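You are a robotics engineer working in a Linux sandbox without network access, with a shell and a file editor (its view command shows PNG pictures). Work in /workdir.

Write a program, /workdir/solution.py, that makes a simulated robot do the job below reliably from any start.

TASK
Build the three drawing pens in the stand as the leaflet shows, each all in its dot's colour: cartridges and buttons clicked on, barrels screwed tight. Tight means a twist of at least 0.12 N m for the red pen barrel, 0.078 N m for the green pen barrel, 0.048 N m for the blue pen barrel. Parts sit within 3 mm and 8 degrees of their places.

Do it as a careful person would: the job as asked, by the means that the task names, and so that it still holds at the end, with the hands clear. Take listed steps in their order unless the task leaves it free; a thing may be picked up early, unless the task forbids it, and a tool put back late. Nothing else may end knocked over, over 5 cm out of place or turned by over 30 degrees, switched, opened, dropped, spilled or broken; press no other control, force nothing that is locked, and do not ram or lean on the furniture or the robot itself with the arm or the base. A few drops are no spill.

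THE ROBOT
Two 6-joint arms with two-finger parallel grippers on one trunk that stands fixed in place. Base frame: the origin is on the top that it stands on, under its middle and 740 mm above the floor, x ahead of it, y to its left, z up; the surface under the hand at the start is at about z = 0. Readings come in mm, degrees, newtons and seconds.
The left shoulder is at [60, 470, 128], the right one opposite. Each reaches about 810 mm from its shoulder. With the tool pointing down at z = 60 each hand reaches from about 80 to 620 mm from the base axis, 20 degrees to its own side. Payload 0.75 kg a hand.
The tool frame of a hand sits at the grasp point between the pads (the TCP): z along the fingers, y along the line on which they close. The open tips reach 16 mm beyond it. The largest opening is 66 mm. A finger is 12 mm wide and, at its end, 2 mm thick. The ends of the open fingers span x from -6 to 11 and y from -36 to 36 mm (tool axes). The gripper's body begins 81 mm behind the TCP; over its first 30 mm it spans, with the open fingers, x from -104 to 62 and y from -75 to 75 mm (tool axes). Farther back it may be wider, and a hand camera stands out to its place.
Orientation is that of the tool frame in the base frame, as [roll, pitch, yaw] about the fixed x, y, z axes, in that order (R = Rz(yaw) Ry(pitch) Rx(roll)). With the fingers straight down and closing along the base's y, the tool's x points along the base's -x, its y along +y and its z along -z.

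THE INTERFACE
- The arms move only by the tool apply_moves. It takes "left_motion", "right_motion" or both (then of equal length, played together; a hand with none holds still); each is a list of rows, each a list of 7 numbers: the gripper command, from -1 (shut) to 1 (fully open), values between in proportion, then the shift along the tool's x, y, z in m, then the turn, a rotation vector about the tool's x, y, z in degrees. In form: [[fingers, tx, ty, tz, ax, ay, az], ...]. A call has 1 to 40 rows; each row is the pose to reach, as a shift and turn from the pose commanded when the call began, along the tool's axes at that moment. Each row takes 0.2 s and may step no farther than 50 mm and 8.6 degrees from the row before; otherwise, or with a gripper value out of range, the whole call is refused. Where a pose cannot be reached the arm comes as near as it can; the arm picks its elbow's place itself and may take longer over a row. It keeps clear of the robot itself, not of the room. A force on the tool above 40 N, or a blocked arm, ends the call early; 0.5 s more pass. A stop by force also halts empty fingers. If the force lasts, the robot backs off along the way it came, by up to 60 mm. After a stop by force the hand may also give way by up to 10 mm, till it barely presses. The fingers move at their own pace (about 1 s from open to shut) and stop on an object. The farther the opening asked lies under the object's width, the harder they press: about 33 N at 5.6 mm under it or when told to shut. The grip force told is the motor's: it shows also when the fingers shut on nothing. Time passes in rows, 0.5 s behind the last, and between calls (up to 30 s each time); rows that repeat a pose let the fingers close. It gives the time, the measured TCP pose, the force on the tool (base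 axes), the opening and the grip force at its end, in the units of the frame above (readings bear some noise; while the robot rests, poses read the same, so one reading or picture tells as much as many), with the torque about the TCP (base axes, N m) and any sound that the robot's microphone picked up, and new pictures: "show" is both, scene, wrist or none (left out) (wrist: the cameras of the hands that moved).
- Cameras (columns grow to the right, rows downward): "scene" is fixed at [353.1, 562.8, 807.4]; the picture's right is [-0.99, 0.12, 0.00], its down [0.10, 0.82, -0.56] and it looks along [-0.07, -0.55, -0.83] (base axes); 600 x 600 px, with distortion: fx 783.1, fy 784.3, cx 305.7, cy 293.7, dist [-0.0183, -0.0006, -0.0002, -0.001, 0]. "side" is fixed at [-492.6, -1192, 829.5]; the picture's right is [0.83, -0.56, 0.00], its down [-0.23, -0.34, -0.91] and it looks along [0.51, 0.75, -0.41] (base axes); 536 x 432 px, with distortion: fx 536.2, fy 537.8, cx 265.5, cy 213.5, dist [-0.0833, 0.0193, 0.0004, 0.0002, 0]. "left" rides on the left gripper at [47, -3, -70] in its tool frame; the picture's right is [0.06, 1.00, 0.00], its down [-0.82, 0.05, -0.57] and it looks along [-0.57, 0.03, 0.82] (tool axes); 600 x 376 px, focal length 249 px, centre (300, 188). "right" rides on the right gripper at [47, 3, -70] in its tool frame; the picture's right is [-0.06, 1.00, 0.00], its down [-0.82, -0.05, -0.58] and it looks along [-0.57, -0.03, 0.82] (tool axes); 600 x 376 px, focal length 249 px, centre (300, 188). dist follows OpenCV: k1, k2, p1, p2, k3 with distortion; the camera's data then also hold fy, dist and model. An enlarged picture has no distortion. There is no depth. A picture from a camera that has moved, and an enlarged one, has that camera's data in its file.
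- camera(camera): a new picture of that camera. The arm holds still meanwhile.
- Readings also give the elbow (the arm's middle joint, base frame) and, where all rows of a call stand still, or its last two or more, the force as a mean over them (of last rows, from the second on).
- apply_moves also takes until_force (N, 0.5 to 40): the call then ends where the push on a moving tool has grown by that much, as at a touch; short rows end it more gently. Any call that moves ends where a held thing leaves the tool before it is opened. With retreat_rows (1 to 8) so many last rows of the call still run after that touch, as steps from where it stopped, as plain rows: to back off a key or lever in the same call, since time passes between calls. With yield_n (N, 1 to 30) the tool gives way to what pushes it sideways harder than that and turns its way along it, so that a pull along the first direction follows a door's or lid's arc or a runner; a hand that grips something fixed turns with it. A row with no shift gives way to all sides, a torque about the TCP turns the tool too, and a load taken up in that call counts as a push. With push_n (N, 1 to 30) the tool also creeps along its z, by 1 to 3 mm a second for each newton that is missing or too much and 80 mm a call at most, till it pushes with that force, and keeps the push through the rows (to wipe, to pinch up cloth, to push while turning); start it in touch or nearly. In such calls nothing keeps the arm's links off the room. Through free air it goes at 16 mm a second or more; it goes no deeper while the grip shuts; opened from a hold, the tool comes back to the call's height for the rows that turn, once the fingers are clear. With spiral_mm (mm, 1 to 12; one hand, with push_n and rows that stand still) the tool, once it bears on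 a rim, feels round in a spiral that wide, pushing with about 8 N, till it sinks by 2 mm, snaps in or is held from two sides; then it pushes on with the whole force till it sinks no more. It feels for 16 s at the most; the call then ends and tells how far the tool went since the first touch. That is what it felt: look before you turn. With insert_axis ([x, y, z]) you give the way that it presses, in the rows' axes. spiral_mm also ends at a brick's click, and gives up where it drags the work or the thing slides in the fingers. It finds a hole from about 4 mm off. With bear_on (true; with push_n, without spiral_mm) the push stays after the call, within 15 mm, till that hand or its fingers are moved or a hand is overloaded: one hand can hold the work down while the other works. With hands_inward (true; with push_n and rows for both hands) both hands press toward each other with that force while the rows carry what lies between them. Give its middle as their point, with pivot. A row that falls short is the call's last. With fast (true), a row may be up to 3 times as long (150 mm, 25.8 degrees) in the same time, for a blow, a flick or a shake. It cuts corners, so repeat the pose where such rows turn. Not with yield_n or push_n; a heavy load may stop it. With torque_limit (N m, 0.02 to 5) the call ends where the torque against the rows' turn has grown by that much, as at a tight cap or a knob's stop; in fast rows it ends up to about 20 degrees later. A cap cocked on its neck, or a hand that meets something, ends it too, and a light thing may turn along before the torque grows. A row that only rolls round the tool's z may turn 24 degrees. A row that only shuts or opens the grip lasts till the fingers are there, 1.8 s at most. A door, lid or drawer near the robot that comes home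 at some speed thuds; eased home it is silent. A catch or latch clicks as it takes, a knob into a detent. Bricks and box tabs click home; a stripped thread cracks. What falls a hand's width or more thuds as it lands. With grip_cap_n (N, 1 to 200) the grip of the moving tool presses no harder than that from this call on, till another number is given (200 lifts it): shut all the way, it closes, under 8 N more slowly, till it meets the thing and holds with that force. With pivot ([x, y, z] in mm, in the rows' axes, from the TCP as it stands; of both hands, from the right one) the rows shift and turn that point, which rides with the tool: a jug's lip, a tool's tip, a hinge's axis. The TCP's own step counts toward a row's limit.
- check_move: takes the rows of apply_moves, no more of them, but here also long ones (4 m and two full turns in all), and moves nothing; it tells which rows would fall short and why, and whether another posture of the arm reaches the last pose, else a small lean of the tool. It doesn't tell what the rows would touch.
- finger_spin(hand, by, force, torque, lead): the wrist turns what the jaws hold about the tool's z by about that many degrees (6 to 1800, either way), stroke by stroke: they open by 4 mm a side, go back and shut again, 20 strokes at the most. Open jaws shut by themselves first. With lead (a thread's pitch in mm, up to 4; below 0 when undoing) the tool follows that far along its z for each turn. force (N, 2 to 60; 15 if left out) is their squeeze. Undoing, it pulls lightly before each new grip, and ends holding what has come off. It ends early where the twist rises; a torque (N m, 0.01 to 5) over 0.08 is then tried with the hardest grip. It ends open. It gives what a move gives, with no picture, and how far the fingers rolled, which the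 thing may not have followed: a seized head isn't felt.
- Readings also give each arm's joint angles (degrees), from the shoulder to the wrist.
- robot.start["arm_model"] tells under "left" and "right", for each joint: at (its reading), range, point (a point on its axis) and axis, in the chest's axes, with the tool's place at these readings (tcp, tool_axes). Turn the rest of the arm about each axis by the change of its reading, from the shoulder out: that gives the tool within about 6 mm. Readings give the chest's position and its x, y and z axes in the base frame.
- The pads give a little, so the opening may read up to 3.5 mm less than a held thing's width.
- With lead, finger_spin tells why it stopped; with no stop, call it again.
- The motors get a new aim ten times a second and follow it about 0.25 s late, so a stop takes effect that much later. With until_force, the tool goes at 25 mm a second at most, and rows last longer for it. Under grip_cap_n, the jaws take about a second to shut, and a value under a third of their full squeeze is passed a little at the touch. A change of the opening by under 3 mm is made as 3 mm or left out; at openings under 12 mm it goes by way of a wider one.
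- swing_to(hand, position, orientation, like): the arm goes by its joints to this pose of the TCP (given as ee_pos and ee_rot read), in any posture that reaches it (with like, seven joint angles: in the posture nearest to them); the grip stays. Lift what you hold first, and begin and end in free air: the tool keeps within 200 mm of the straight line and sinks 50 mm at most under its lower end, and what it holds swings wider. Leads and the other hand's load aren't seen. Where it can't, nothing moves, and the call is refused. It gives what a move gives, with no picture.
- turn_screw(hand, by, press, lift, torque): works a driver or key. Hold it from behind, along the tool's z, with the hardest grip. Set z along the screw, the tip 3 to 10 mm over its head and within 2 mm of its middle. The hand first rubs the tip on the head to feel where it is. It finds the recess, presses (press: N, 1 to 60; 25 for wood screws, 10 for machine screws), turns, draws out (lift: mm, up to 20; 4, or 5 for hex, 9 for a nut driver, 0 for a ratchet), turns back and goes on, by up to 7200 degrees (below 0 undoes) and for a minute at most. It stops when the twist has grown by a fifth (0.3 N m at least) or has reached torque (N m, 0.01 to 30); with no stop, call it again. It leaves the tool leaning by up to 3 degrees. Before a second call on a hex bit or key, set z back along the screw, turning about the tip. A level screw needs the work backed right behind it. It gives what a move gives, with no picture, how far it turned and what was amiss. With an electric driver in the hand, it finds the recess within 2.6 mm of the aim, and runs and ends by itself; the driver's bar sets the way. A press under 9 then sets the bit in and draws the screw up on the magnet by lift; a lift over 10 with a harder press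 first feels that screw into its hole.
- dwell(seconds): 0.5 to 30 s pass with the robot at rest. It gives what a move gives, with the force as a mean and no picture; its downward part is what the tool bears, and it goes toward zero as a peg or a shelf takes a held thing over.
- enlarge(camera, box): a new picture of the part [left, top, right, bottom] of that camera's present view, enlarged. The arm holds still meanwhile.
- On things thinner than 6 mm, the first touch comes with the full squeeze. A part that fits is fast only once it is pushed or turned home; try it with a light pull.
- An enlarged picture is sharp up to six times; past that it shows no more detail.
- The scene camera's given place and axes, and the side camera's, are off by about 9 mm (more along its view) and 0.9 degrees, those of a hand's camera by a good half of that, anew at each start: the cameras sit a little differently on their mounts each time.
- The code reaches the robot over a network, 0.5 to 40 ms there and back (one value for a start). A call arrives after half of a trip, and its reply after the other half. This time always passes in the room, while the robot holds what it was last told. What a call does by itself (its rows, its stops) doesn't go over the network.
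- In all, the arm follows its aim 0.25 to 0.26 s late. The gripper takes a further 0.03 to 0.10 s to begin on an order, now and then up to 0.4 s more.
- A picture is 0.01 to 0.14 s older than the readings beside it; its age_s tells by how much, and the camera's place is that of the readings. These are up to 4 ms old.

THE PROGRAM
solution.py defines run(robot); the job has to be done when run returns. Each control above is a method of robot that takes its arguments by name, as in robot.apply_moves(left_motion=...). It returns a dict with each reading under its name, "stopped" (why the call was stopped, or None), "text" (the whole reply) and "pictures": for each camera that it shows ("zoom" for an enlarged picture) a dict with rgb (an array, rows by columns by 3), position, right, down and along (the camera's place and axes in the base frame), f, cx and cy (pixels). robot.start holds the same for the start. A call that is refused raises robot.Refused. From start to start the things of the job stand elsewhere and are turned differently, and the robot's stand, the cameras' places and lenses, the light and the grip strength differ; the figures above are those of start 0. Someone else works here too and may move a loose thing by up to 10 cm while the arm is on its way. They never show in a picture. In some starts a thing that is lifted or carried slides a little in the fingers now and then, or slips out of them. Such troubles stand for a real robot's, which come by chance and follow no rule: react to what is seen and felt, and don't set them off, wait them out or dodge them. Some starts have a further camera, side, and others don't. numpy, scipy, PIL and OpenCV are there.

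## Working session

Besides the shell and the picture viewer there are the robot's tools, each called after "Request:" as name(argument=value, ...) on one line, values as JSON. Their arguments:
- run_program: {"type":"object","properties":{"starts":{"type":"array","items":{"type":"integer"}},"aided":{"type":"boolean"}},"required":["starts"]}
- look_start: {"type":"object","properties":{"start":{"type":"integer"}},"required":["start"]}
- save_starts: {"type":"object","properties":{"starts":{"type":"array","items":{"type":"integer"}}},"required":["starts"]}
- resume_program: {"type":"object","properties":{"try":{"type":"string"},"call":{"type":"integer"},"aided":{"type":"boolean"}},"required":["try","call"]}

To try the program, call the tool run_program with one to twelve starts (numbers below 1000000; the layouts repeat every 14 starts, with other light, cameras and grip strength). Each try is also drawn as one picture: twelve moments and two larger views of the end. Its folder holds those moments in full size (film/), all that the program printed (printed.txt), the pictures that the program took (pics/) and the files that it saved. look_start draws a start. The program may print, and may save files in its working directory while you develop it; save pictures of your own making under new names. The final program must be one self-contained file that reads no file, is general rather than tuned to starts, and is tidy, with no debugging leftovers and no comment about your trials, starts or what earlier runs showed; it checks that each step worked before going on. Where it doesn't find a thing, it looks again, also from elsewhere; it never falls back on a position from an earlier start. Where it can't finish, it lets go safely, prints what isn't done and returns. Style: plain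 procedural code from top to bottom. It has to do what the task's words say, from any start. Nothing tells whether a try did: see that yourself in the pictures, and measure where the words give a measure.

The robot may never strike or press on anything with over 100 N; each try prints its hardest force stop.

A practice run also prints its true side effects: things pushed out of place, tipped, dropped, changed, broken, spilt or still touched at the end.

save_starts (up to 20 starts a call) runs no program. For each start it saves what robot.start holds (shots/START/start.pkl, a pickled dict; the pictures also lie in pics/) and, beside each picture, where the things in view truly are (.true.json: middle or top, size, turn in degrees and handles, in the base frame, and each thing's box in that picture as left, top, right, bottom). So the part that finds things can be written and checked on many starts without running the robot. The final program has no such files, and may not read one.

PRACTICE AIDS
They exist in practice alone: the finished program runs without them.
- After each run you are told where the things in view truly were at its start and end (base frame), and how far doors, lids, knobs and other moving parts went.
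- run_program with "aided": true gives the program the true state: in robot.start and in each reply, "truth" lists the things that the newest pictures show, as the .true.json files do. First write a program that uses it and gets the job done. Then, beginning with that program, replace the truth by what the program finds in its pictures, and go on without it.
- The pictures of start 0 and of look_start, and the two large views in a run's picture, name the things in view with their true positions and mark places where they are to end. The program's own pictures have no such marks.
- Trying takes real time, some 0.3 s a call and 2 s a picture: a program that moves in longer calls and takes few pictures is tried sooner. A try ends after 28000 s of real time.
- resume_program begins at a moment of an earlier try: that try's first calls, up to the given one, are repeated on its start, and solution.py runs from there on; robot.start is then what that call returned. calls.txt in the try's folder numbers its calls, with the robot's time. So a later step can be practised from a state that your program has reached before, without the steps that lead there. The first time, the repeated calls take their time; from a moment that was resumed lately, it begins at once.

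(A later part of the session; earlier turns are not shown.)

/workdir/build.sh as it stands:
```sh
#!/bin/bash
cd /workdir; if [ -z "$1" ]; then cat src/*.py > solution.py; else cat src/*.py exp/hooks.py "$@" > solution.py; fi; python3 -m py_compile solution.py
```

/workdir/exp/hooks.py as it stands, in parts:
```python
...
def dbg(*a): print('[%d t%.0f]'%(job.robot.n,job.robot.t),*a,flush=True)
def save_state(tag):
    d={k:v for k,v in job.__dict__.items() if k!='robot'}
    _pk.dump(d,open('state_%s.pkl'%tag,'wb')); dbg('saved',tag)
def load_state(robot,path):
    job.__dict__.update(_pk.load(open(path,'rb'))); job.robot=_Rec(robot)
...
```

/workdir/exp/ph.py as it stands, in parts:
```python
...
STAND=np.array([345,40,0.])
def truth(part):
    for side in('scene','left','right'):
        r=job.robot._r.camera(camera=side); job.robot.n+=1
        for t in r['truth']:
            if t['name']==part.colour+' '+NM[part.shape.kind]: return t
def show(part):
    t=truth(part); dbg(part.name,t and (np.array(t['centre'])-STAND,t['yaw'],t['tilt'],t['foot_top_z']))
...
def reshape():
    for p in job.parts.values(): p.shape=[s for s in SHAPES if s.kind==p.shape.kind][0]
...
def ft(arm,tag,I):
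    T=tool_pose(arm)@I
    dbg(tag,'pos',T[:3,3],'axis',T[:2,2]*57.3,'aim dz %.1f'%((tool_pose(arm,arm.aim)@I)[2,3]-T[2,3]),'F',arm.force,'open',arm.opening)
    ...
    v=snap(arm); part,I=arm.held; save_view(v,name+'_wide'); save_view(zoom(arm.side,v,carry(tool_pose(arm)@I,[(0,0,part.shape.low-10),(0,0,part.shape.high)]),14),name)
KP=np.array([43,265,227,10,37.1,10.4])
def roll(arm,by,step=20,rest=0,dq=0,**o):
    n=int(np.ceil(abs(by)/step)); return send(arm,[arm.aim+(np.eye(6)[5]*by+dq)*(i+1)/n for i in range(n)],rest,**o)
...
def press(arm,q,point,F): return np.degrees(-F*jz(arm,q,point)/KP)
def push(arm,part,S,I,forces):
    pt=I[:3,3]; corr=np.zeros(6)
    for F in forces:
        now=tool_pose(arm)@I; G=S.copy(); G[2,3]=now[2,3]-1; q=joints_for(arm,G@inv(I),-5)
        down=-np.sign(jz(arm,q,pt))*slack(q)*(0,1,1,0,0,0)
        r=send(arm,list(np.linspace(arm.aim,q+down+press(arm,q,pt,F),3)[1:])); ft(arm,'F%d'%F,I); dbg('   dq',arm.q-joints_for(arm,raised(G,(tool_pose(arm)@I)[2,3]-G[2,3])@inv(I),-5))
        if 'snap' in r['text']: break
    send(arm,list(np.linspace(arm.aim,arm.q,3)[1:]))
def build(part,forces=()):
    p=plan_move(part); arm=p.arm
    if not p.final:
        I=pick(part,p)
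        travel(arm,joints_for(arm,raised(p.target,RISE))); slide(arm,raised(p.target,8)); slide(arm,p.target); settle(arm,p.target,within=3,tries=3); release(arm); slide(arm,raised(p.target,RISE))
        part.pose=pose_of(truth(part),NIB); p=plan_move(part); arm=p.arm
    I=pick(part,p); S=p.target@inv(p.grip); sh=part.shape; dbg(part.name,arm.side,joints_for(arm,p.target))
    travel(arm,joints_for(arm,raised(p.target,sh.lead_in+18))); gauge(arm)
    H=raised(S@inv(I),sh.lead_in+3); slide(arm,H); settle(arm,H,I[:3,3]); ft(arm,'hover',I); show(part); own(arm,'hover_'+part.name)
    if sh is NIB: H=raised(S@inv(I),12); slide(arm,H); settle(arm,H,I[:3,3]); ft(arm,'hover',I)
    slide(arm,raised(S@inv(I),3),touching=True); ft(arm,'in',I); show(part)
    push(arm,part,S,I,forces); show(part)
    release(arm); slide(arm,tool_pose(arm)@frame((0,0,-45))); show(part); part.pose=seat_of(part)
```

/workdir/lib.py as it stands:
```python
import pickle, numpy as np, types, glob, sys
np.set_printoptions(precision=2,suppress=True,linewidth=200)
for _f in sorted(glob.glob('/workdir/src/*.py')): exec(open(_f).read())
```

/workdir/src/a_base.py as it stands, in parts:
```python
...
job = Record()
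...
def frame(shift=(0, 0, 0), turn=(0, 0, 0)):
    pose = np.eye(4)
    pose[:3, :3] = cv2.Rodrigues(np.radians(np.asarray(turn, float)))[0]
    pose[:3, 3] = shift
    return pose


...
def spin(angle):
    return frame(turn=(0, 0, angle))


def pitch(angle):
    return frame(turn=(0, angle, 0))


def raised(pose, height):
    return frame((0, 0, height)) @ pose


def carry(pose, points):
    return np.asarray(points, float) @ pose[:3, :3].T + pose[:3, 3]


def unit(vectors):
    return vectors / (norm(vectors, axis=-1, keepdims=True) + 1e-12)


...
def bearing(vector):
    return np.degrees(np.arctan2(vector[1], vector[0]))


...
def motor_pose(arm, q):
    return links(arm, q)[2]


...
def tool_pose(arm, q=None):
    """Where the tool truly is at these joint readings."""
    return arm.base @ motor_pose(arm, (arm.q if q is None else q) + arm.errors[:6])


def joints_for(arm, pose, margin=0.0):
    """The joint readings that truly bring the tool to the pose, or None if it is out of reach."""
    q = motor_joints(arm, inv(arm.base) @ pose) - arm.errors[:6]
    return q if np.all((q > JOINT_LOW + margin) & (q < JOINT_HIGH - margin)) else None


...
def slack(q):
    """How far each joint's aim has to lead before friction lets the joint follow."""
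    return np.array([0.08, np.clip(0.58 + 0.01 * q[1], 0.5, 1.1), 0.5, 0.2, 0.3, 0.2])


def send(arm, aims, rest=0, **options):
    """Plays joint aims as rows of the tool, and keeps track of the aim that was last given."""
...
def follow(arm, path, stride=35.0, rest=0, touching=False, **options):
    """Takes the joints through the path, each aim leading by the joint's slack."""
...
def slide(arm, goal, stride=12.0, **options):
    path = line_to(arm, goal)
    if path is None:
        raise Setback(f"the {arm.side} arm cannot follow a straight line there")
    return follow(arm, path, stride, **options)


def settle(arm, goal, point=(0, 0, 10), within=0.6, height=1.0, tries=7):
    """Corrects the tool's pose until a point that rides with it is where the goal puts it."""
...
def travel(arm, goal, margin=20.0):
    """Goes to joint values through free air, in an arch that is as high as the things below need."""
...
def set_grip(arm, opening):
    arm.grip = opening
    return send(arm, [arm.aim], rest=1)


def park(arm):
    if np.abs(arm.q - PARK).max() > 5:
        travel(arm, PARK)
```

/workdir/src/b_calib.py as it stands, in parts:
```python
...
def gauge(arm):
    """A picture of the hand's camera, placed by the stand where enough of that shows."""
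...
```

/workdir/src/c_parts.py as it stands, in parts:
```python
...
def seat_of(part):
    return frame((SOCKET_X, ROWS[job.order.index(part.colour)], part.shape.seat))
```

Request:
resume_program(try="runs/016_start9", call=339, aided=true)

```text
start 9: the program crashed; ended at 538 s after 35 calls; force stops 2, the hardest at 50 N; side effects: dp barrel red is still touched; dp button red is still touched; picture: runs/017_start9/film.png
truly, at the start (base frame, mm): red nib unit middle [472.0, 93.0, 20.0], turned -20.0 degrees; green nib unit middle [410.0, 145.0, 20.0], turned -59.0 degrees; blue nib unit middle [256.0, 78.0, 20.0], turned 162.0 degrees; red ink cartridge middle [395.0, 210.0, 40.0], turned -90.0 degrees; red pen barrel middle [395.0, -130.0, 55.0], turned -90.0 degrees; red end button middle [385.0, -296.0, 20.0], turned 77.0 degrees; green ink cartridge middle [395.0, 320.0, 40.0], turned -90.0 degrees; green pen barrel middle [395.0, -185.0, 55.0], turned -90.0 degrees; green end button middle [284.0, -101.0, 20.0], turned 83.0 degrees; blue ink cartridge middle [395.0, 265.0, 40.0], turned -90.0 degrees; blue pen barrel middle [395.0, -240.0, 55.0], turned -90.0 degrees; blue end button middle [257.0, -228.0, 20.0], turned 161.0 degrees
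truly, at the end (base frame, mm): red nib unit middle [353.0, 100.0, 47.0], turned -150.0 degrees; green nib unit middle [410.0, 145.0, 20.0], turned -59.0 degrees; blue nib unit middle [256.0, 78.0, 20.0], turned 162.0 degrees; red pen barrel middle [351.0, 95.0, 100.0], turned 172.0 degrees; red end button middle [351.0, 90.0, 147.0], turned 82.0 degrees; green ink cartridge middle [395.0, 320.0, 40.0], turned -90.0 degrees; green pen barrel middle [395.0, -185.0, 55.0], turned -90.0 degrees; green end button middle [284.0, -101.0, 20.0], turned 83.0 degrees; blue ink cartridge middle [395.0, 265.0, 40.0], turned -90.0 degrees; blue pen barrel middle [395.0, -240.0, 55.0], turned -90.0 degrees; blue end button middle [257.0, -228.0, 20.0], turned 161.0 degrees; pen stand middle [345.0, 40.0, 30.0], turned -90.0 degrees; pen parts board middle [345.0, 40.0, 19.0], turned -90.0 degrees; drawing pen set leaflet middle [614.0, 9.0, 133.0], turned -89.0 degrees
13.2
[31 t535]    dq [ 0.29 -0.22 -0.44 -3.09  1.35  0.46]
[32 t536] F20 pos [  7.76  51.16 131.96] axis [-2.63  3.93] aim dz -67.5 F [-1.5 -1.2 29. ] open 13.2
[32 t536]    dq [ 0.37 -0.49 -0.87 -5.68  3.23  1.51]
   [33 t537 apply_moves] stopped in row 2 (right hand): the force on the tool passed its limit at 40 N (the readings are from after the stop); the commanded pose is now the measured one ['stops so far: 1, the hardest at 40 N', 'stopped in row 2 (right hand): the force on the tool passed its limit at 40 N (the readings are from after the stop); the commanded pose is now the measured one']
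[33 t537] F24 pos [  7.3   52.97 131.96] axis [-2.97  3.55] aim dz 0.0 F [-0.1  0.5 -0.1] open 13.0
[33 t537]    dq [ 0.54 -0.46 -0.71 -5.59  2.54  1.33]
   [34 t538 apply_moves] stopped in row 2 (right hand): the force on the tool passed its limit at 50 N (the readings are from after the stop); the commanded pose is now the measured one ['stops so far: 2, the hardest at 50 N', 'stopped in row 2 (right hand): the force on the tool passed its limit at 50 N (the readings are from after the stop); the commanded pose is now the measured one']
[34 t538] F28 pos [  6.89  50.45 131.71] axis [-3.47  4.08] aim dz 0.0 F [-0.4 -0.9  1.2] open 13.0
[34 t538]    dq [ 0.57 -0.82 -0.31 -6.24  2.75  1.2 ]
Traceback (most recent call last):
  File "solution.py", line 902, in run
    build(job.parts['red','button'],range(4,40,4))
    ~~~~~^^^^^^^^^^^^^^^^^^^^^^^^^^^^^^^^^^^^^^^^^
  File "solution.py", line 897, in build
    push(arm,part,S,I,forces); show(part)
    ~~~~^^^^^^^^^^^^^^^^^^^^^
  File "solution.py", line 883, in push
    r=send(arm,list(np.linspace(arm.aim,q+down+press(arm,q,pt,F),3)[1:])); ft(arm,'F%d'%F,I); dbg('   dq',arm.q-joints_for(arm,raised(G,(tool_pose(arm)@I)[2,3]-G[2,3])@inv(I),-5))
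  File "solution.py", line 253, in send
    reply = job.robot.apply_moves(**{arm.side + "_motion": rows}, **options)
  File "solution.py", line 806, in f
    r=getattr(s._r,name)(**k); s.n+=1; s.t=r.get('time_s',s.t)
Refused: row 1 steps farther than a row can; nothing moved
```

```bash
cd /workdir && cut -c1-170 runs/017_start9/printed.txt | head -60
```

```text
[11 t514] grip 13.2 33.1 miss [-0.97 -0.09 -0.36]
[12 t515] red button right [ 57.04  31.46  71.02  27.41  38.66 141.65]
[22 t529] hover pos [ 11.18  61.85 138.66] axis [ 0.08 -0.14] aim dz 7.5 F [10.5 14.2  1.9] open 13.2
[23 t529] red button (array([ 11.,  62., 147.]), 77.0, 0, [139.0, 154.0])
[26 t531] in pos [  9.89  61.49 138.4 ] axis [-0.02 -0.33] aim dz 4.6 F [10.1 13.9  0.8] open 13.2
[27 t531] red button (array([ 10.,  61., 147.]), 77.0, 0, [139.0, 154.0])
[28 t532] F4 pos [  8.51  60.31 138.36] axis [-0.24  0.02] aim dz -26.7 F [-3.  -5.7 12. ] open 13.2
[28 t532]    dq [ 0.07  0.02 -0.03 -0.38 -0.21  0.27]
[29 t533] F8 pos [  8.14  59.07 138.21] axis [-0.92  0.73] aim dz -38.6 F [-0.2  0.2 16.9] open 13.2
[29 t533]    dq [ 0.21 -0.08 -0.15 -1.54  0.25  0.48]
[30 t534] F12 pos [  7.73  57.63 138.15] axis [-1.33  1.39] aim dz -50.4 F [ 2.   6.  23.3] open 13.2
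[30 t534]    dq [ 0.33 -0.21 -0.22 -2.58  0.73  0.91]
[31 t535] F16 pos [  7.89  56.31 137.68] axis [-1.85  1.96] aim dz -61.4 F [ 3.6  8.3 28.1] open 13.2
[31 t535]    dq [ 0.29 -0.22 -0.44 -3.09  1.35  0.46]
[32 t536] F20 pos [  7.76  51.16 131.96] axis [-2.63  3.93] aim dz -67.5 F [-1.5 -1.2 29. ] open 13.2
[32 t536]    dq [ 0.37 -0.49 -0.87 -5.68  3.23  1.51]
   [33 t537 apply_moves] stopped in row 2 (right hand): the force on the tool passed its limit at 40 N (the readings are from after the stop); the commanded pose is now t
[33 t537] F24 pos [  7.3   52.97 131.96] axis [-2.97  3.55] aim dz 0.0 F [-0.1  0.5 -0.1] open 13.0
[33 t537]    dq [ 0.54 -0.46 -0.71 -5.59  2.54  1.33]
   [34 t538 apply_moves] stopped in row 2 (right hand): the force on the tool passed its limit at 50 N (the readings are from after the stop); the commanded pose is now t
[34 t538] F28 pos [  6.89  50.45 131.71] axis [-3.47  4.08] aim dz 0.0 F [-0.4 -0.9  1.2] open 13.0
[34 t538]    dq [ 0.57 -0.82 -0.31 -6.24  2.75  1.2 ]
Traceback (most recent call last):
  File "solution.py", line 902, in run
    build(job.parts['red','button'],range(4,40,4))
    ~~~~~^^^^^^^^^^^^^^^^^^^^^^^^^^^^^^^^^^^^^^^^^
  File "solution.py", line 897, in build
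    push(arm,part,S,I,forces); show(part)
    ~~~~^^^^^^^^^^^^^^^^^^^^^
  File "solution.py", line 883, in push
    r=send(arm,list(np.linspace(arm.aim,q+down+press(arm,q,pt,F),3)[1:])); ft(arm,'F%d'%F,I); dbg('   dq',arm.q-joints_for(arm,raised(G,(tool_pose(arm)@I)[2,3]-G[2,3])@in
  File "solution.py", line 253, in send
    reply = job.robot.apply_moves(**{arm.side + "_motion": rows}, **options)
  File "solution.py", line 806, in f
    r=getattr(s._r,name)(**k); s.n+=1; s.t=r.get('time_s',s.t)
Refused: row 1 steps farther than a row can; nothing moved
```

```bash
cd /workdir && cat > exp/e3.py <<'EOF'
def run(robot):
    load_state(robot,'/workdir/runs/007_start9/state_cal.pkl'); job.parts={}
    L,R=job.arms; arm=R; out=[]
    set_grip(arm,0); pt=np.array([3.2,0,16])
    for th,daz in ((0,0),(40,0),(35,60),(35,-60)):
        P=np.array([-20,-30,48.]); az=bearing(P-carry(arm.base,arm.shoulder))+daz
        T=frame(P,(0,0,az))@pitch(180-th)@frame(-pt); T=raised(T,5.2*np.sin(np.radians(th)))
        travel(arm,joints_for(arm,raised(T,40))); slide(arm,raised(T,5)); slide(arm,raised(T,-1),touching=True)
        q=arm.q.copy(); a0=arm.aim.copy(); dbg(th,daz,q)
        for F in (0,3,6,9,12,15,12,6,0):
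            r=send(arm,list(np.linspace(arm.aim,a0+press(arm,q,pt,F),3)[1:]),rest=2)
            out.append((th,daz,F,arm.aim.copy(),arm.q.copy(),arm.force.copy(),r['right_moment']))
            dbg(F,'lag',arm.aim-arm.q,'dq',arm.q-q,arm.force,r['right_moment'])
        slide(arm,raised(T,40))
    _pk.dump((out,arm),open('kp.pkl','wb'))
EOF
./build.sh exp/ph.py exp/e3.py
```

```text
(no output)
```

Request:
resume_program(try="runs/007_start9", call=50)

```text
start 9: the program ran to its end; ended at 265 s after 54 calls; force stops 0; side effects: none; picture: runs/018_start9/film.png
truly, at the start (base frame, mm): red nib unit middle [472.0, 93.0, 20.0], turned -20.0 degrees; green nib unit middle [410.0, 145.0, 20.0], turned -59.0 degrees; blue nib unit middle [256.0, 78.0, 20.0], turned 162.0 degrees; red ink cartridge middle [395.0, 210.0, 40.0], turned -90.0 degrees; red pen barrel middle [395.0, -130.0, 55.0], turned -90.0 degrees; red end button middle [385.0, -296.0, 20.0], turned 77.0 degrees; green ink cartridge middle [395.0, 320.0, 40.0], turned -90.0 degrees; green pen barrel middle [395.0, -185.0, 55.0], turned -90.0 degrees; green end button middle [284.0, -101.0, 20.0], turned 83.0 degrees; blue ink cartridge middle [395.0, 265.0, 40.0], turned -90.0 degrees; blue pen barrel middle [395.0, -240.0, 55.0], turned -90.0 degrees; blue end button middle [257.0, -228.0, 20.0], turned 161.0 degrees
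truly, at the end (base frame, mm): red nib unit middle [472.0, 93.0, 20.0], turned -20.0 degrees; green nib unit middle [410.0, 145.0, 20.0], turned -59.0 degrees; blue nib unit middle [256.0, 78.0, 20.0], turned 162.0 degrees; red ink cartridge middle [395.0, 210.0, 40.0], turned -90.0 degrees; red pen barrel middle [395.0, -130.0, 55.0], turned -90.0 degrees; red end button middle [385.0, -296.0, 20.0], turned 77.0 degrees; green ink cartridge middle [395.0, 320.0, 40.0], turned -90.0 degrees; green pen barrel middle [395.0, -185.0, 55.0], turned -90.0 degrees; green end button middle [284.0, -101.0, 20.0], turned 83.0 degrees; blue ink cartridge middle [395.0, 265.0, 40.0], turned -90.0 degrees; blue pen barrel middle [395.0, -240.0, 55.0], turned -90.0 degrees; blue end button middle [257.0, -228.0, 20.0], turned 161.0 degrees; pen stand middle [345.0, 40.0, 30.0], turned -90.0 degrees; pen parts board middle [345.0, 40.0, 19.0], turned -90.0 degrees; drawing pen set leaflet middle [614.0, 9.0, 133.0], turned -89.0 degrees
2]
[31 t229] 35 60 [ 48.1   34.97  76.62  39.56  63.34 -89.2 ]
[32 t230] 0 lag [ 0.35  1.1   0.42 -0.25 -0.48 -0.14] dq [-0.02 -0.02  0.09  0.13 -0.1  -0.03] [-1.4 -4.5  6.8] [-0.22, 0.02, 0.09]
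[33 t231] 3 lag [ 0.24  1.46  0.73 -1.74 -0.43  0.02] dq [ 0.1  -0.04  0.01 -0.24 -0.13 -0.19] [ 0.4  0.1 12.5] [-0.01, 0.28, 0.05]
[34 t233] 6 lag [-0.31  2.09  1.02 -1.92 -0.07  0.01] dq [ 0.64 -0.33 -0.04 -1.93 -0.49 -0.18] [-0.1  0.8 16.3] [0.09, 0.23, 0.01]
[35 t234] 9 lag [-0.6   2.5   1.44 -2.81 -0.02  0.12] dq [ 0.93 -0.39 -0.22 -2.89 -0.53 -0.29] [ 3.2  6.5 23. ] [0.07, 0.3, 0.01]
[36 t235] 12 lag [-1.03  2.99  1.9  -3.24  0.12  0.05] dq [ 1.36 -0.53 -0.44 -4.33 -0.66 -0.22] [-2.2  3.  25.4] [0.41, 0.0, -0.25]
[37 t237] 15 lag [-1.43  3.5   2.19 -3.84  0.36  0.16] dq [ 1.77 -0.69 -0.5  -5.6  -0.89 -0.33] [ 3.4 10.6 30.4] [0.2, 0.3, -0.03]
[38 t238] 12 lag [-1.31  3.1   1.96 -2.33  0.23  0.44] dq [ 1.64 -0.64 -0.5  -5.24 -0.76 -0.61] [-2.4  3.6 25. ] [0.1, -0.41, -0.07]
[39 t239] 6 lag [-0.45  2.11  1.18 -1.31 -0.14  0.28] dq [ 0.78 -0.34 -0.19 -2.53 -0.42 -0.45] [ 4.   5.9 18. ] [-0.22, 0.04, 0.2]
[40 t240] 0 lag [ 0.32  1.16  0.3  -0.26 -0.32  0.27] dq [ 0.01 -0.09  0.2   0.14 -0.26 -0.44] [-0.3 -1.3  7.4] [-0.11, -0.09, 0.0]
[44 t252] 35 -60 [ 72.62  35.29  76.   -37.11  63.55  88.08]
[45 t253] 0 lag [ 0.08  0.74  1.09 -0.01 -0.74  0.22] dq [ 0.03  0.02  0.03 -0.13 -0.04 -0.05] [-0.6  1.8  7.3] [-0.12, 0.13, -0.11]
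[46 t255] 3 lag [ 0.25  1.19  1.31  1.36 -0.55  0.13] dq [-0.14 -0.09  0.06  0.36 -0.22  0.04] [ 0.4  0.  11.7] [-0.23, -0.14, -0.08]
[47 t256] 6 lag [ 0.64  1.77  1.55  2.02 -0.19  0.11] dq [-0.52 -0.31  0.06  1.56 -0.56  0.06] [ 2.2  3.7 16.1] [-0.24, -0.25, -0.03]
[48 t257] 9 lag [ 0.97  2.24  1.86  2.81  0.02 -0.13] dq [-0.86 -0.43 -0.01  2.63 -0.76  0.3 ] [ 4.2 -1.5 18.7] [0.15, -0.4, 0.22]
[49 t259] 12 lag [ 1.36  2.64  2.4   3.35 -0.02 -0.07] dq [-1.25 -0.49 -0.32  3.95 -0.71  0.24] [ 4.3  0.9 23.2] [0.04, -0.45, 0.24]
[50 t260] 15 lag [ 1.77  3.2   2.63  3.94  0.3  -0.3 ] dq [-1.66 -0.7  -0.3   5.21 -1.01  0.47] [10.1 11.  29.2] [-0.32, -0.48, 0.04]
[51 t261] 12 lag [ 1.76  2.86  2.38  2.09  0.29 -0.31] dq [-1.65 -0.7  -0.29  5.21 -1.01  0.48] [ 7.4  7.  23.1] [0.38, 0.01, 0.06]
[52 t262] 6 lag [ 0.85  1.81  1.69  1.19 -0.24 -0.17] dq [-0.74 -0.35 -0.08  2.39 -0.51  0.34] [ 3.4  2.9 15.5] [0.24, 0.07, 0.07]
[53 t264] 0 lag [ 0.03  0.81  0.98 -0.   -0.5  -0.09] dq [ 0.08 -0.05  0.15 -0.13 -0.28  0.26] [-1.3 -7.3  5.9] [0.23, 0.07, 0.1]
```

```bash
cd /workdir && cat > t11.py <<'EOF'
exec(open('lib.py').read())
def jac(arm,q):
    T=motor_pose(arm,q); J=[]
    for e in np.eye(6):
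        T2=motor_pose(arm,q+e*0.01); J.append(np.r_[(T2[:3,3]-T[:3,3])/1000,Rotation.from_matrix(T2[:3,:3]@T[:3,:3].T).as_rotvec()]/np.radians(0.01))
    return np.array(J).T
out,arm=pickle.load(open('runs/018_start9/kp.pkl','rb'))
X=[];Y=[]
for th,daz,F,aim,q,f,m in out:
    tau=-jac(arm,q).T@np.r_[f,m]; X.append(np.radians(aim-q)); Y.append(tau); print(th,daz,F,aim-q,tau)
X=np.array(X).reshape(4,-1,6);Y=np.array(Y).reshape(4,-1,6)
X=X-X.mean(1,keepdims=True);Y=Y-Y.mean(1,keepdims=True)
print((X*Y).sum(1)/(X*X).sum(1))
EOF
python3 t11.py
```

```text
0 0 0 [-0.15 -0.77  0.3   0.29  0.03 -0.31] [-0.05  1.07  4.48  0.02  3.75  0.  ]
0 0 3 [-0.14  0.13 -0.5   0.29  0.9  -0.29] [-0.69  3.14  6.07 -0.24  4.17 -0.04]
0 0 6 [-0.06  0.58 -0.42  0.1   0.94 -0.19] [-0.06  1.23  1.08  0.08  0.55  0.01]
0 0 9 [-0.05  0.94 -0.22  0.11  0.65 -0.18] [-0.29  0.32 -2.01 -0.12 -1.96 -0.01]
0 0 12 [-0.05  1.32 -0.05  0.11  0.66 -0.17] [-0.38  5.55  3.93 -0.16  0.72 -0.01]
0 0 15 [-0.05  1.87 -0.18  0.12  1.01 -0.16] [ 0.23  9.66  7.63  0.12  2.15 -0.01]
0 0 12 [-0.05  1.32 -0.05  0.11  0.66 -0.17] [-0.29  8.23  6.53 -0.14  1.79 -0.02]
0 0 6 [-0.08  0.58 -0.44  0.3   0.56 -0.23] [-0.28 -1.01 -2.69 -0.17 -1.97 -0.  ]
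0 0 0 [-0.08 -0.16 -0.51  0.29  0.23 -0.15] [-0.36 -2.2  -2.68 -0.16 -1.32 -0.  ]
40 0 0 [-0.03  1.   -0.52 -2.53 -0.21  2.64] [-1.07  0.49 -2.54  0.04 -1.52  0.12]
40 0 3 [-0.04  1.32 -0.16 -2.42  0.39  2.57] [-1.12  2.52 -0.99 -0.03 -0.62  0.06]
40 0 6 [-0.12  1.64  0.21 -1.64  0.88  1.88] [-0.78  5.08  1.91 -0.01  0.54  0.08]
40 0 9 [-0.13  1.9   0.86 -1.48  0.86  1.52] [0.17 6.45 4.46 0.08 1.72 0.08]
40 0 12 [-0.21  2.27  1.14 -0.78  1.5   0.91] [-0.09  8.77  7.45  0.05  2.85  0.09]
40 0 15 [-0.1   2.61  1.67 -1.74  1.49  1.79] [-0.77  9.85  7.92 -0.08  3.09  0.07]
40 0 12 [-0.15  2.26  1.43 -1.26  0.72  1.32] [ 0.52  9.58  7.43 -0.08  2.62 -0.09]
40 0 6 [-0.15  1.53  0.76 -1.18 -0.25  0.93] [-0.29  6.3   3.79  0.03  0.95  0.06]
40 0 0 [-0.21  0.59  0.17 -0.99 -0.17  0.88] [-0.46  1.31  0.55  0.01 -0.04  0.05]
35 60 0 [ 0.35  1.1   0.42 -0.25 -0.48 -0.14] [ 0.47  3.19  0.78 -0.11 -0.88 -0.01]
35 60 3 [ 0.24  1.46  0.73 -1.74 -0.43  0.02] [ 0.11  6.48  3.8  -1.47 -0.16 -0.1 ]
35 60 6 [-0.31  2.09  1.02 -1.92 -0.07  0.01] [-0.27  8.64  5.17 -1.97 -0.01 -0.08]
35 60 9 [-0.6   2.5   1.44 -2.81 -0.02  0.12] [-0.25 12.55  9.   -3.06  1.18 -0.11]
35 60 12 [-1.03  2.99  1.9  -3.24  0.12  0.05] [-1.6  13.93  8.56 -3.33  0.5  -0.1 ]
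35 60 15 [-1.43  3.5   2.19 -3.84  0.36  0.16] [-1.21 16.83 12.41 -4.14  1.98 -0.11]
35 60 12 [-1.31  3.1   1.96 -2.33  0.23  0.44] [-2.03 13.78  8.57 -2.79  0.61  0.15]
35 60 6 [-0.45  2.11  1.18 -1.31 -0.14  0.28] [ 0.1   9.83  7.39 -2.02  1.14  0.08]
35 60 0 [ 0.32  1.16  0.3  -0.26 -0.32  0.27] [ 0.21  3.85  1.97 -0.51 -0.18  0.01]
35 -60 0 [ 0.08  0.74  1.09 -0.01 -0.74  0.22] [-0.65  3.83  2.54  0.52  0.2  -0.02]
35 -60 3 [ 0.25  1.19  1.31  1.36 -0.55  0.13] [ 0.27  6.07  3.5   1.38 -0.2   0.06]
35 -60 6 [ 0.64  1.77  1.55  2.02 -0.19  0.11] [0.11 8.71 6.04 2.13 0.63 0.1 ]
35 -60 9 [ 0.97  2.24  1.86  2.81  0.02 -0.13] [ 2.17 10.25  6.1   2.8   0.15  0.11]
35 -60 12 [ 1.36  2.64  2.4   3.35 -0.02 -0.07] [ 1.57 12.72  8.09  3.22  0.65  0.19]
35 -60 15 [ 1.77  3.2   2.63  3.94  0.3  -0.3 ] [ 1.87 16.35 12.86  4.44  2.5   0.2 ]
35 -60 12 [ 1.76  2.86  2.38  2.09  0.29 -0.31] [ 1.62 13.29 10.15  2.93  2.15 -0.14]
35 -60 6 [ 0.85  1.81  1.69  1.19 -0.24 -0.17] [ 0.79  8.72  6.11  1.84  0.95 -0.07]
35 -60 0 [ 0.03  0.81  0.98 -0.   -0.5  -0.09] [ 1.19  2.87  0.02  0.35 -1.21 -0.05]
[[ 113.93  210.36  408.2   -30.37   39.29    3.2 ]
 [-331.09  294.53  293.56    0.93  106.33    1.48]
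 [  66.44  310.05  297.34   59.42  137.87   21.33]
 [  55.92  286.59  358.72   53.42  140.76    2.66]]
```

```bash
cd /workdir
python3 - <<'EOF'
p='exp/ph.py'; s=open(p).read()
s=s.replace("KP=np.array([43,265,227,10,37.1,10.4])","KP=np.array([57,290,300,57,125,10.4])")
s=s.replace("H=raised(S@inv(I),sh.lead_in+3); slide(arm,H); settle(arm,H,I[:3,3]); ft(arm,'hover',I); show(part)","H=raised(S@inv(I),sh.lead_in+7); slide(arm,H); settle(arm,H,I[:3,3],height=3); ft(arm,'hover',I); show(part); t=truth(part); D=np.array(t['centre'])-STAND-carry(tool_pose(arm)@I,(0,0,(sh.low+sh.high)/2)); dbg('corr',D); I=inv(tool_pose(arm))@frame(D*0.7)@tool_pose(arm)@I; H=raised(S@inv(I),sh.lead_in+7); settle(arm,H,I[:3,3],height=3); ft(arm,'hover',I); show(part)")
s=s.replace("if 'snap' in r['text']: break","if 'snap' in r['text'] or r['stopped']: break")
open(p,'w').write(s)
EOF
cat > exp/e3.py <<'EOF'
def run(robot):
    load_state(robot,'/workdir/runs/016_start9/state_screwed.pkl'); reshape()
    L,R=job.arms; slide(L,raised(tool_pose(L),60)); job.parts['red','barrel'].pose=seat_of(job.parts['red','barrel'])
    build(job.parts['red','button'],range(3,28,3))
    build(job.parts['blue','nib unit'],(2,))
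    build(job.parts['blue','cartridge'],range(3,28,3))
    part=job.parts['blue','barrel']; build(part)
    arm=R; park(L)
    az=bearing(seat_of(part)[:3,3]-carry(arm.base,arm.shoulder))
    T=frame(seat_of(part)[:3,3]+(0,0,66),(0,0,az))@pitch(180)@spin(-150)@frame((-1,0,0))
    set_grip(arm,26); travel(arm,joints_for(arm,raised(T,50))); gauge(arm)
    for k in range(4):
        roll(arm,-152-arm.q[5]); slide(arm,raised(T,8)); slide(arm,T)
        arm.grip=0; r=send(arm,[arm.aim],rest=1); dbg('grip',arm.opening,r['right_finger_force'],'t',r['time_s'],tool_pose(arm)[:3,3])
        send(arm,[arm.aim+press(arm,arm.q,(0,0,0),3)])
        if k==3: save_state('last'); break
        for by in [150,150]:
            r=roll(arm,by,step=6,torque_limit=0.05); t=truth(part); dbg('q6 %.1f lag %.2f'%(arm.q[5],arm.aim[5]-arm.q[5]),'Mz',r['right_moment'][2],'tcp',tool_pose(arm)[:3,3],arm.opening,np.array(t['centre'])-STAND,t['yaw'],t['tilt'],'slip %.0f'%((arm.q[5]+t['yaw'])%360))
        follow(arm,[arm.q]); set_grip(arm,26); show(part)
EOF
./build.sh exp/ph.py exp/e3.py
```

```text
(no output)
```

Request:
resume_program(try="runs/016_start9", call=339, aided=true)

```text
start 9: the program ran to its end; ended at 800 s after 214 calls; force stops 0; side effects: dp barrel blue is still touched; picture: runs/019_start9/film.png
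truly, at the start (base frame, mm): red nib unit middle [472.0, 93.0, 20.0], turned -20.0 degrees; green nib unit middle [410.0, 145.0, 20.0], turned -59.0 degrees; blue nib unit middle [256.0, 78.0, 20.0], turned 162.0 degrees; red ink cartridge middle [395.0, 210.0, 40.0], turned -90.0 degrees; red pen barrel middle [395.0, -130.0, 55.0], turned -90.0 degrees; red end button middle [385.0, -296.0, 20.0], turned 77.0 degrees; green ink cartridge middle [395.0, 320.0, 40.0], turned -90.0 degrees; green pen barrel middle [395.0, -185.0, 55.0], turned -90.0 degrees; green end button middle [284.0, -101.0, 20.0], turned 83.0 degrees; blue ink cartridge middle [395.0, 265.0, 40.0], turned -90.0 degrees; blue pen barrel middle [395.0, -240.0, 55.0], turned -90.0 degrees; blue end button middle [257.0, -228.0, 20.0], turned 161.0 degrees
truly, at the end (base frame, mm): red nib unit middle [353.0, 100.0, 47.0], turned -151.0 degrees; green nib unit middle [410.0, 145.0, 20.0], turned -59.0 degrees; blue nib unit middle [352.0, -21.0, 47.0], turned -31.0 degrees; red pen barrel middle [353.0, 100.0, 100.0], turned 170.0 degrees; red end button middle [380.0, 110.0, 55.0], turned -14.0 degrees; green ink cartridge middle [395.0, 320.0, 40.0], turned -90.0 degrees; green pen barrel middle [395.0, -185.0, 55.0], turned -90.0 degrees; green end button middle [284.0, -101.0, 20.0], turned 83.0 degrees; blue ink cartridge middle [352.0, -21.0, 91.0], turned -11.0 degrees; blue pen barrel middle [352.0, -21.0, 101.0], turned -93.0 degrees; blue end button middle [257.0, -228.0, 20.0], turned 161.0 degrees; pen stand middle [345.0, 40.0, 30.0], turned -90.0 degrees; pen parts board middle [345.0, 40.0, 19.0], turned -90.0 degrees; drawing pen set leaflet middle [614.0, 9.0, 133.0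], turned -89.0 degrees
idge (array([  8., -60.,  94.]), -10.0, 1, [70.0, 118.0])
[137 t674] F3 pos [  8.13 -60.22  70.18] axis [0.16 0.58] aim dz -17.4 F [ 6.1 -7.4 12.3] open 7.0
[137 t674]    dq [ 0.19 -0.35  0.74 -0.52 -0.75  0.22]
   [138 t675 apply_moves] None ['heard: snap']
[138 t675] F6 pos [  7.94 -59.06  67.43] axis [0.02 0.19] aim dz -19.7 F [-1.9  2.2 10.1] open 7.0
[138 t675]    dq [ 0.1  -0.38  0.7  -0.15 -0.46  0.1 ]
[140 t676] blue cartridge (array([  8., -59.,  91.]), -10.0, 1, [67.0, 115.0])
[143 t678] blue cartridge (array([  8., -60.,  91.]), -10.0, 0, [67.0, 115.0])
[153 t696] grip 13.2 33.5 miss [-0.99 -0.21 -1.46]
[154 t698] blue barrel right [  61.74   32.53   64.89  -12.55   76.7  -115.95]
[158 t709] hover pos [  8.15 -59.7  120.19] axis [0.05 0.28] aim dz 7.0 F [10.1 17.3  2.2] open 13.2
[159 t709] blue barrel (array([  8., -60., 160.]), 90.0, 0, [121.0, 199.0])
[160 t709] corr [-0.18 -0.49  0.81]
[160 t709] hover pos [  8.02 -60.05 120.76] axis [0.05 0.28] aim dz 7.0 F [10.1 17.3  2.2] open 13.2
[161 t709] blue barrel (array([  8., -60., 160.]), 90.0, 0, [121.0, 200.0])
[164 t711] in pos [  8.84 -60.93  64.91] axis [-0.41  0.16] aim dz -11.8 F [0.5 1.3 3.5] open 13.2
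[165 t711] blue barrel (array([  8., -60., 104.]), 89.0, 1, [65.0, 143.0])
[167 t712] blue barrel (array([  8., -60., 104.]), 90.0, 0, [65.0, 143.0])
[170 t715] blue barrel (array([  8., -60., 104.]), 90.0, 0, [65.0, 143.0])
[177 t724] grip 13.0 32.8 t 724.2 [  7.61 -60.83 124.78]
[180 t734] q6 -0.7 lag 0.31 Mz 0.04 tcp [  6.91 -60.22 124.  ] 13.0 [  7. -61. 103.] -59.0 1 slip 300
[182 t740] q6 149.3 lag 0.38 Mz 0.0 tcp [  7.1  -59.31 123.51] 13.0 [  7. -59. 103.] 152.0 1 slip 301
[185 t742] blue barrel (array([  8., -60., 103.]), 152.0, 0, [64.0, 142.0])
[189 t749] grip 13.2 32.4 t 748.7 [  8.71 -60.53 123.06]
[192 t759] q6 -0.7 lag 0.33 Mz -0.01 tcp [  7.21 -61.03 122.35] 13.2 [  7. -60. 102.] 2.0 0 slip 1
[194 t765] q6 149.2 lag 0.37 Mz 0.0 tcp [  7.31 -59.62 121.55] 13.2 [  7. -60. 102.] -148.0 0 slip 1
[197 t767] blue barrel (array([  8., -60., 102.]), -149.0, 0, [63.0, 141.0])
[201 t774] grip 13.0 32.8 t 773.9 [  6.1  -59.63 126.17]
[204 t784] q6 -1.2 lag 0.46 Mz 0.03 tcp [  5.81 -60.93 126.89] 12.9 [  6. -61. 102.] 59.0 2 slip 58
[206 t790] q6 148.9 lag 0.34 Mz 0.05 tcp [  5.41 -60.73 128.49] 12.9 [  6. -60. 104.] -93.0 1 slip 56
[209 t793] blue barrel (array([  7., -60., 101.]), -93.0, 0, [62.0, 140.0])
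[213 t799] grip 13.0 32.8 t 799.1 [  7.41 -60.72 125.78]
[214 t800] saved last
```

```bash
cd /workdir && cut -c1-150 runs/019_start9/printed.txt | grep -v "  dq" | head -80
```

```text
[11 t514] grip 13.2 32.7 miss [-0.85  0.85  0.44]
[12 t515] red button right [ 57.04  31.46  71.02  27.41  38.66 141.65]
[18 t526] hover pos [  7.61  60.06 143.13] axis [0.13 0.33] aim dz 15.7 F [ 0.5  3.  -6.6] open 13.2
[19 t526] red button (array([  8.,  60., 151.]), 77.0, 1, [143.0, 159.0])
[20 t526] corr [ 0.37 -0.1   0.37]
[20 t526] hover pos [  7.87  59.99 143.39] axis [0.13 0.33] aim dz 15.7 F [ 0.5  3.  -6.6] open 13.2
[21 t526] red button (array([  8.,  60., 151.]), 77.0, 1, [143.0, 159.0])
[24 t528] in pos [ 10.24  61.88 139.11] axis [-0.13 -0.61] aim dz -16.0 F [2.  2.5 6.7] open 13.2
[25 t528] red button (array([ 10.,  62., 147.]), 77.0, 1, [139.0, 154.0])
[26 t529] F3 pos [ 10.13  61.87 138.91] axis [ 0.16 -0.58] aim dz -21.0 F [-2.5 -2.9  7.9] open 13.2
[27 t530] F6 pos [  9.82  62.05 138.89] axis [ 0.18 -0.48] aim dz -27.7 F [-1.3 -2.5 12.6] open 13.2
[28 t531] F9 pos [ 10.33  62.68 139.02] axis [ 0.16 -0.58] aim dz -34.4 F [ 1.1  1.  16.4] open 13.2
[29 t532] F12 pos [ 10.27  62.98 138.95] axis [ 0.16 -0.59] aim dz -40.7 F [ 2.3  3.7 17.9] open 13.2
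[30 t533] F15 pos [  9.66  63.08 139.05] axis [ 0.16 -0.59] aim dz -47.3 F [ 4.7  5.6 21.8] open 13.2
[31 t534] F18 pos [  8.49  62.82 137.97] axis [ 0.43 -0.34] aim dz -52.5 F [-2.  -3.2 22.4] open 13.2
[32 t534] F21 pos [  8.49  62.82 137.97] axis [ 0.43 -0.34] aim dz -59.9 F [ 0.6  0.3 26.3] open 13.2
[33 t535] F24 pos [  8.3   63.04 137.6 ] axis [ 0.41 -0.44] aim dz -65.9 F [ 4.7  7.8 31.9] open 13.2
[34 t536] F27 pos [  6.86  62.68 136.84] axis [ 0.54 -0.16] aim dz -71.7 F [ 2.   0.6 32. ] open 13.2
[36 t537] red button (array([  8.,  65., 147.]), 77.0, 10, [139.0, 156.0])
   [37 t539 apply_moves] None ['heard: thud']
[39 t540] red button (array([35., 70., 55.]), -14.0, 90, [45.0, 65.0])
[51 t566] grip 15.8 33.3 miss [ 0.96 -0.5   0.04]
[69 t605] grip 15.8 32.8 miss [0.12 0.82 0.43]
[70 t606] blue nib unit right [ 72.4   47.85  58.11 -42.61  88.35 -70.45]
[74 t618] hover pos [  7.52 -59.86  72.89] axis [0.33 0.1 ] aim dz 9.1 F [ 5.7 20.  -2.3] open 15.8
[75 t618] blue nib unit (array([  7., -60.,  80.]), -30.0, 0, [52.0, 107.0])
[76 t618] corr [-0.56 -0.15 -0.39]
[82 t622] hover pos [  7.85 -60.41  75.09] axis [-0.01  0.12] aim dz 12.1 F [-1.1  0.3 -4.7] open 15.8
[83 t622] blue nib unit (array([  8., -60.,  82.]), -30.0, 0, [55.0, 110.0])
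[93 t629] hover pos [  8.13 -58.76  49.06] axis [0.13 0.06] aim dz -5.1 F [ -5.4 -17.   -0.4] open 15.8
[94 t630] in pos [  8.25 -59.04  46.6 ] axis [-0.76  0.06] aim dz -16.1 F [ 0.2  8.7 11.2] open 15.8
[95 t630] blue nib unit (array([  8., -59.,  54.]), -30.0, 1, [26.0, 81.0])
[96 t631] F2 pos [  7.5  -60.48  39.75] axis [-0.08  0.26] aim dz -8.8 F [ 0.1 -1.9  2.2] open 15.8
[98 t632] blue nib unit (array([  8., -60.,  47.]), -30.0, 0, [19.0, 74.0])
[101 t634] blue nib unit (array([  8., -60.,  47.]), -30.0, 0, [19.0, 74.0])
[113 t656] grip 7.0 33.3 miss [ 0.06 -0.09 -0.79]
[114 t657] blue cartridge left [ -56.32   37.15   58.92   -9.01   71.38 -136.92]
[124 t668] hover pos [  8.8  -61.03  81.07] axis [-0.21  0.03] aim dz 12.7 F [ 1.5 -3.1 -4.1] open 7.0
[125 t668] blue cartridge (array([  9., -61., 105.]), -10.0, 0, [81.0, 129.0])
[126 t668] corr [0.29 0.02 0.93]
[131 t672] hover pos [  8.   -59.45  79.64] axis [ 0.07 -0.02] aim dz 8.0 F [ 12.1 -17.2   0.9] open 7.0
[132 t672] blue cartridge (array([  8., -59., 103.]), -10.0, 0, [79.0, 127.0])
[135 t673] in pos [  8.11 -60.7   70.69] axis [0.18 0.68] aim dz -12.7 F [ 7.4 -8.4 11.9] open 7.0
[136 t673] blue cartridge (array([  8., -60.,  94.]), -10.0, 1, [70.0, 118.0])
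[137 t674] F3 pos [  8.13 -60.22  70.18] axis [0.16 0.58] aim dz -17.4 F [ 6.1 -7.4 12.3] open 7.0
   [138 t675 apply_moves] None ['heard: snap']
[138 t675] F6 pos [  7.94 -59.06  67.43] axis [0.02 0.19] aim dz -19.7 F [-1.9  2.2 10.1] open 7.0
[140 t676] blue cartridge (array([  8., -59.,  91.]), -10.0, 1, [67.0, 115.0])
[143 t678] blue cartridge (array([  8., -60.,  91.]), -10.0, 0, [67.0, 115.0])
[153 t696] grip 13.2 33.5 miss [-0.99 -0.21 -1.46]
[154 t698] blue barrel right [  61.74   32.53   64.89  -12.55   76.7  -115.95]
[158 t709] hover pos [  8.15 -59.7  120.19] axis [0.05 0.28] aim dz 7.0 F [10.1 17.3  2.2] open 13.2
[159 t709] blue barrel (array([  8., -60., 160.]), 90.0, 0, [121.0, 199.0])
[160 t709] corr [-0.18 -0.49  0.81]
[160 t709] hover pos [  8.02 -60.05 120.76] axis [0.05 0.28] aim dz 7.0 F [10.1 17.3  2.2] open 13.2
[161 t709] blue barrel (array([  8., -60., 160.]), 90.0, 0, [121.0, 200.0])
[164 t711] in pos [  8.84 -60.93  64.91] axis [-0.41  0.16] aim dz -11.8 F [0.5 1.3 3.5] open 13.2
[165 t711] blue barrel (array([  8., -60., 104.]), 89.0, 1, [65.0, 143.0])
[167 t712] blue barrel (array([  8., -60., 104.]), 90.0, 0, [65.0, 143.0])
[170 t715] blue barrel (array([  8., -60., 104.]), 90.0, 0, [65.0, 143.0])
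[177 t724] grip 13.0 32.8 t 724.2 [  7.61 -60.83 124.78]
[180 t734] q6 -0.7 lag 0.31 Mz 0.04 tcp [  6.91 -60.22 124.  ] 13.0 [  7. -61. 103.] -59.0 1 slip 300
[182 t740] q6 149.3 lag 0.38 Mz 0.0 tcp [  7.1  -59.31 123.51] 13.0 [  7. -59. 103.] 152.0 1 slip 301
[185 t742] blue barrel (array([  8., -60., 103.]), 152.0, 0, [64.0, 142.0])
[189 t749] grip 13.2 32.4 t 748.7 [  8.71 -60.53 123.06]
[192 t759] q6 -0.7 lag 0.33 Mz -0.01 tcp [  7.21 -61.03 122.35] 13.2 [  7. -60. 102.] 2.0 0 slip 1
[194 t765] q6 149.2 lag 0.37 Mz 0.0 tcp [  7.31 -59.62 121.55] 13.2 [  7. -60. 102.] -148.0 0 slip 1
[197 t767] blue barrel (array([  8., -60., 102.]), -149.0, 0, [63.0, 141.0])
[201 t774] grip 13.0 32.8 t 773.9 [  6.1  -59.63 126.17]
[204 t784] q6 -1.2 lag 0.46 Mz 0.03 tcp [  5.81 -60.93 126.89] 12.9 [  6. -61. 102.] 59.0 2 slip 58
[206 t790] q6 148.9 lag 0.34 Mz 0.05 tcp [  5.41 -60.73 128.49] 12.9 [  6. -60. 104.] -93.0 1 slip 56
[209 t793] blue barrel (array([  7., -60., 101.]), -93.0, 0, [62.0, 140.0])
[213 t799] grip 13.0 32.8 t 799.1 [  7.41 -60.72 125.78]
[214 t800] saved last
```

```bash
cd /workdir
cat > exp/e3.py <<'EOF'
def run(robot):
    load_state(robot,'/workdir/runs/007_start9/state_cal.pkl'); job.parts={}
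    L,R=job.arms; arm=R; out=[]
    q0=np.array([ 57.04,28,71.02,27.41,38.66,141.65]); travel(arm,q0); follow(arm,[q0])
    P=lambda q: motor_pose(arm,q)[:3,3]
    for j,delta,inc in ((0,0.8,0.025),(2,1.6,0.04),(4,2.0,0.06),(3,2.5,0.1)):
        J=(P(q0+0.1*np.eye(6)[j])-P(q0))/0.1
        for mode in ('one','slow'):
            a0=arm.q.copy(); send(arm,[a0]); p0=P(arm.q); res=[]; oth=[]
            for k in range(8):
                e=np.eye(6)[j]; tgt=a0+e*(slack(q0)[j]+inc*k)
                back=tgt-delta*e
                send(arm,[back,back]+([tgt] if mode=='one' else list(np.linspace(back,tgt,6)[1:])))
                d=P(arm.q)-p0; res.append(d@unit(J)-inc*k*norm(J)); oth.append(norm(d-(d@unit(J))*unit(J)))
            dbg('J%d'%(j+1),mode,'mm/step %.2f'%(inc*norm(J)),np.array(res),'other',np.array(oth))
    a0=arm.q.copy(); sg=np.array([1,1,-1,1,1,1.]); 
    for mode in ('one','slow'):
        res=[]
        for k in range(8):
            tgt=a0+sg*slack(q0); back=tgt-sg*np.array([0.8,2.2,1.6,2,2,2])
            send(arm,[back,back]+([tgt] if mode=='one' else list(np.linspace(back,tgt,6)[1:]))); res.append(P(arm.q)-P(a0))
        dbg('all',mode); print(np.array(res).T)
EOF
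./build.sh exp/ph.py exp/e3.py
```

```text
(no output)
```

Request:
resume_program(try="runs/007_start9", call=50)

```text
start 9: the program ran to its end; ended at 313 s after 90 calls; force stops 0; side effects: none; picture: runs/020_start9/film.png
truly, at the start (base frame, mm): red nib unit middle [472.0, 93.0, 20.0], turned -20.0 degrees; green nib unit middle [410.0, 145.0, 20.0], turned -59.0 degrees; blue nib unit middle [256.0, 78.0, 20.0], turned 162.0 degrees; red ink cartridge middle [395.0, 210.0, 40.0], turned -90.0 degrees; red pen barrel middle [395.0, -130.0, 55.0], turned -90.0 degrees; red end button middle [385.0, -296.0, 20.0], turned 77.0 degrees; green ink cartridge middle [395.0, 320.0, 40.0], turned -90.0 degrees; green pen barrel middle [395.0, -185.0, 55.0], turned -90.0 degrees; green end button middle [284.0, -101.0, 20.0], turned 83.0 degrees; blue ink cartridge middle [395.0, 265.0, 40.0], turned -90.0 degrees; blue pen barrel middle [395.0, -240.0, 55.0], turned -90.0 degrees; blue end button middle [257.0, -228.0, 20.0], turned 161.0 degrees
truly, at the end (base frame, mm): red nib unit middle [472.0, 93.0, 20.0], turned -20.0 degrees; green nib unit middle [410.0, 145.0, 20.0], turned -59.0 degrees; blue nib unit middle [256.0, 78.0, 20.0], turned 162.0 degrees; red ink cartridge middle [395.0, 210.0, 40.0], turned -90.0 degrees; red pen barrel middle [395.0, -130.0, 55.0], turned -90.0 degrees; red end button middle [385.0, -296.0, 20.0], turned 77.0 degrees; green ink cartridge middle [395.0, 320.0, 40.0], turned -90.0 degrees; green pen barrel middle [395.0, -185.0, 55.0], turned -90.0 degrees; green end button middle [284.0, -101.0, 20.0], turned 83.0 degrees; blue ink cartridge middle [395.0, 265.0, 40.0], turned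 -90.0 degrees; blue pen barrel middle [395.0, -240.0, 55.0], turned -90.0 degrees; blue end button middle [257.0, -228.0, 20.0], turned 161.0 degrees; pen stand middle [345.0, 40.0, 30.0], turned -90.0 degrees; pen parts board middle [345.0, 40.0, 19.0], turned -90.0 degrees; drawing pen set leaflet middle [614.0, 9.0, 133.0], turned -89.0 degrees
[11 t195] J1 one mm/step 0.27 [ 0.62  0.19  0.53  2.04  1.38 -0.15  2.31  0.41] other [0.32 1.64 1.34 1.1  1.72 1.8  1.25 0.42]
[20 t211] J1 slow mm/step 0.27 [ 0.32  1.21 -0.49  0.31 -0.59  0.07  1.14  1.23] other [1.61 2.25 2.26 1.82 1.95 1.9  1.79 2.72]
[29 t220] J3 one mm/step 0.33 [-5.01 -3.43 -2.95  0.22 -0.74 -4.56 -1.21 -1.52] other [1.7  2.05 1.53 1.52 1.54 2.14 1.64 3.25]
[38 t236] J3 slow mm/step 0.33 [-1.03 -1.05 -0.32 -0.15 -0.34 -1.25 -2.83 -2.28] other [0.29 0.43 1.73 2.05 2.39 1.37 0.14 0.22]
[47 t246] J5 one mm/step 0.21 [-2.05 -2.01 -2.32  0.09 -1.24 -1.9  -2.54 -0.86] other [1.72 1.58 2.47 0.71 1.45 1.87 1.95 1.94]
[56 t262] J5 slow mm/step 0.21 [-0.39 -1.54 -2.41 -1.23 -1.05  1.35 -0.12 -0.76] other [1.35 1.3  0.82 1.9  1.7  1.04 1.04 0.58]
[65 t272] J4 one mm/step 0.22 [2.51 1.78 2.32 1.96 2.3  0.44 0.35 1.36] other [0.97 0.9  1.42 1.48 1.78 0.37 1.71 1.38]
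[74 t288] J4 slow mm/step 0.22 [3.59 2.66 3.35 1.57 0.34 1.92 3.04 3.61] other [3.71 3.62 3.49 2.59 2.38 1.52 4.09 5.09]
[82 t298] all one
[[ 0.1 -1.  -2.1  1.9  0.1 -1.1  0.3  0.3]
 [ 0.7  1.1  3.7  2.   1.8  2.9  0.5  2.8]
 [-0.9 -3.2 -1.1 -2.   0.  -1.2 -0.8 -2.3]]
[90 t313] all slow
[[-0.2  0.3  0.4  1.5  0.   0.3 -1.2  0.3]
 [ 2.4  2.1  2.   1.1  1.3  2.4  2.9  2.4]
 [-1.1 -1.5  0.  -0.5 -0.9  0.5  1.  -2.6]]
```

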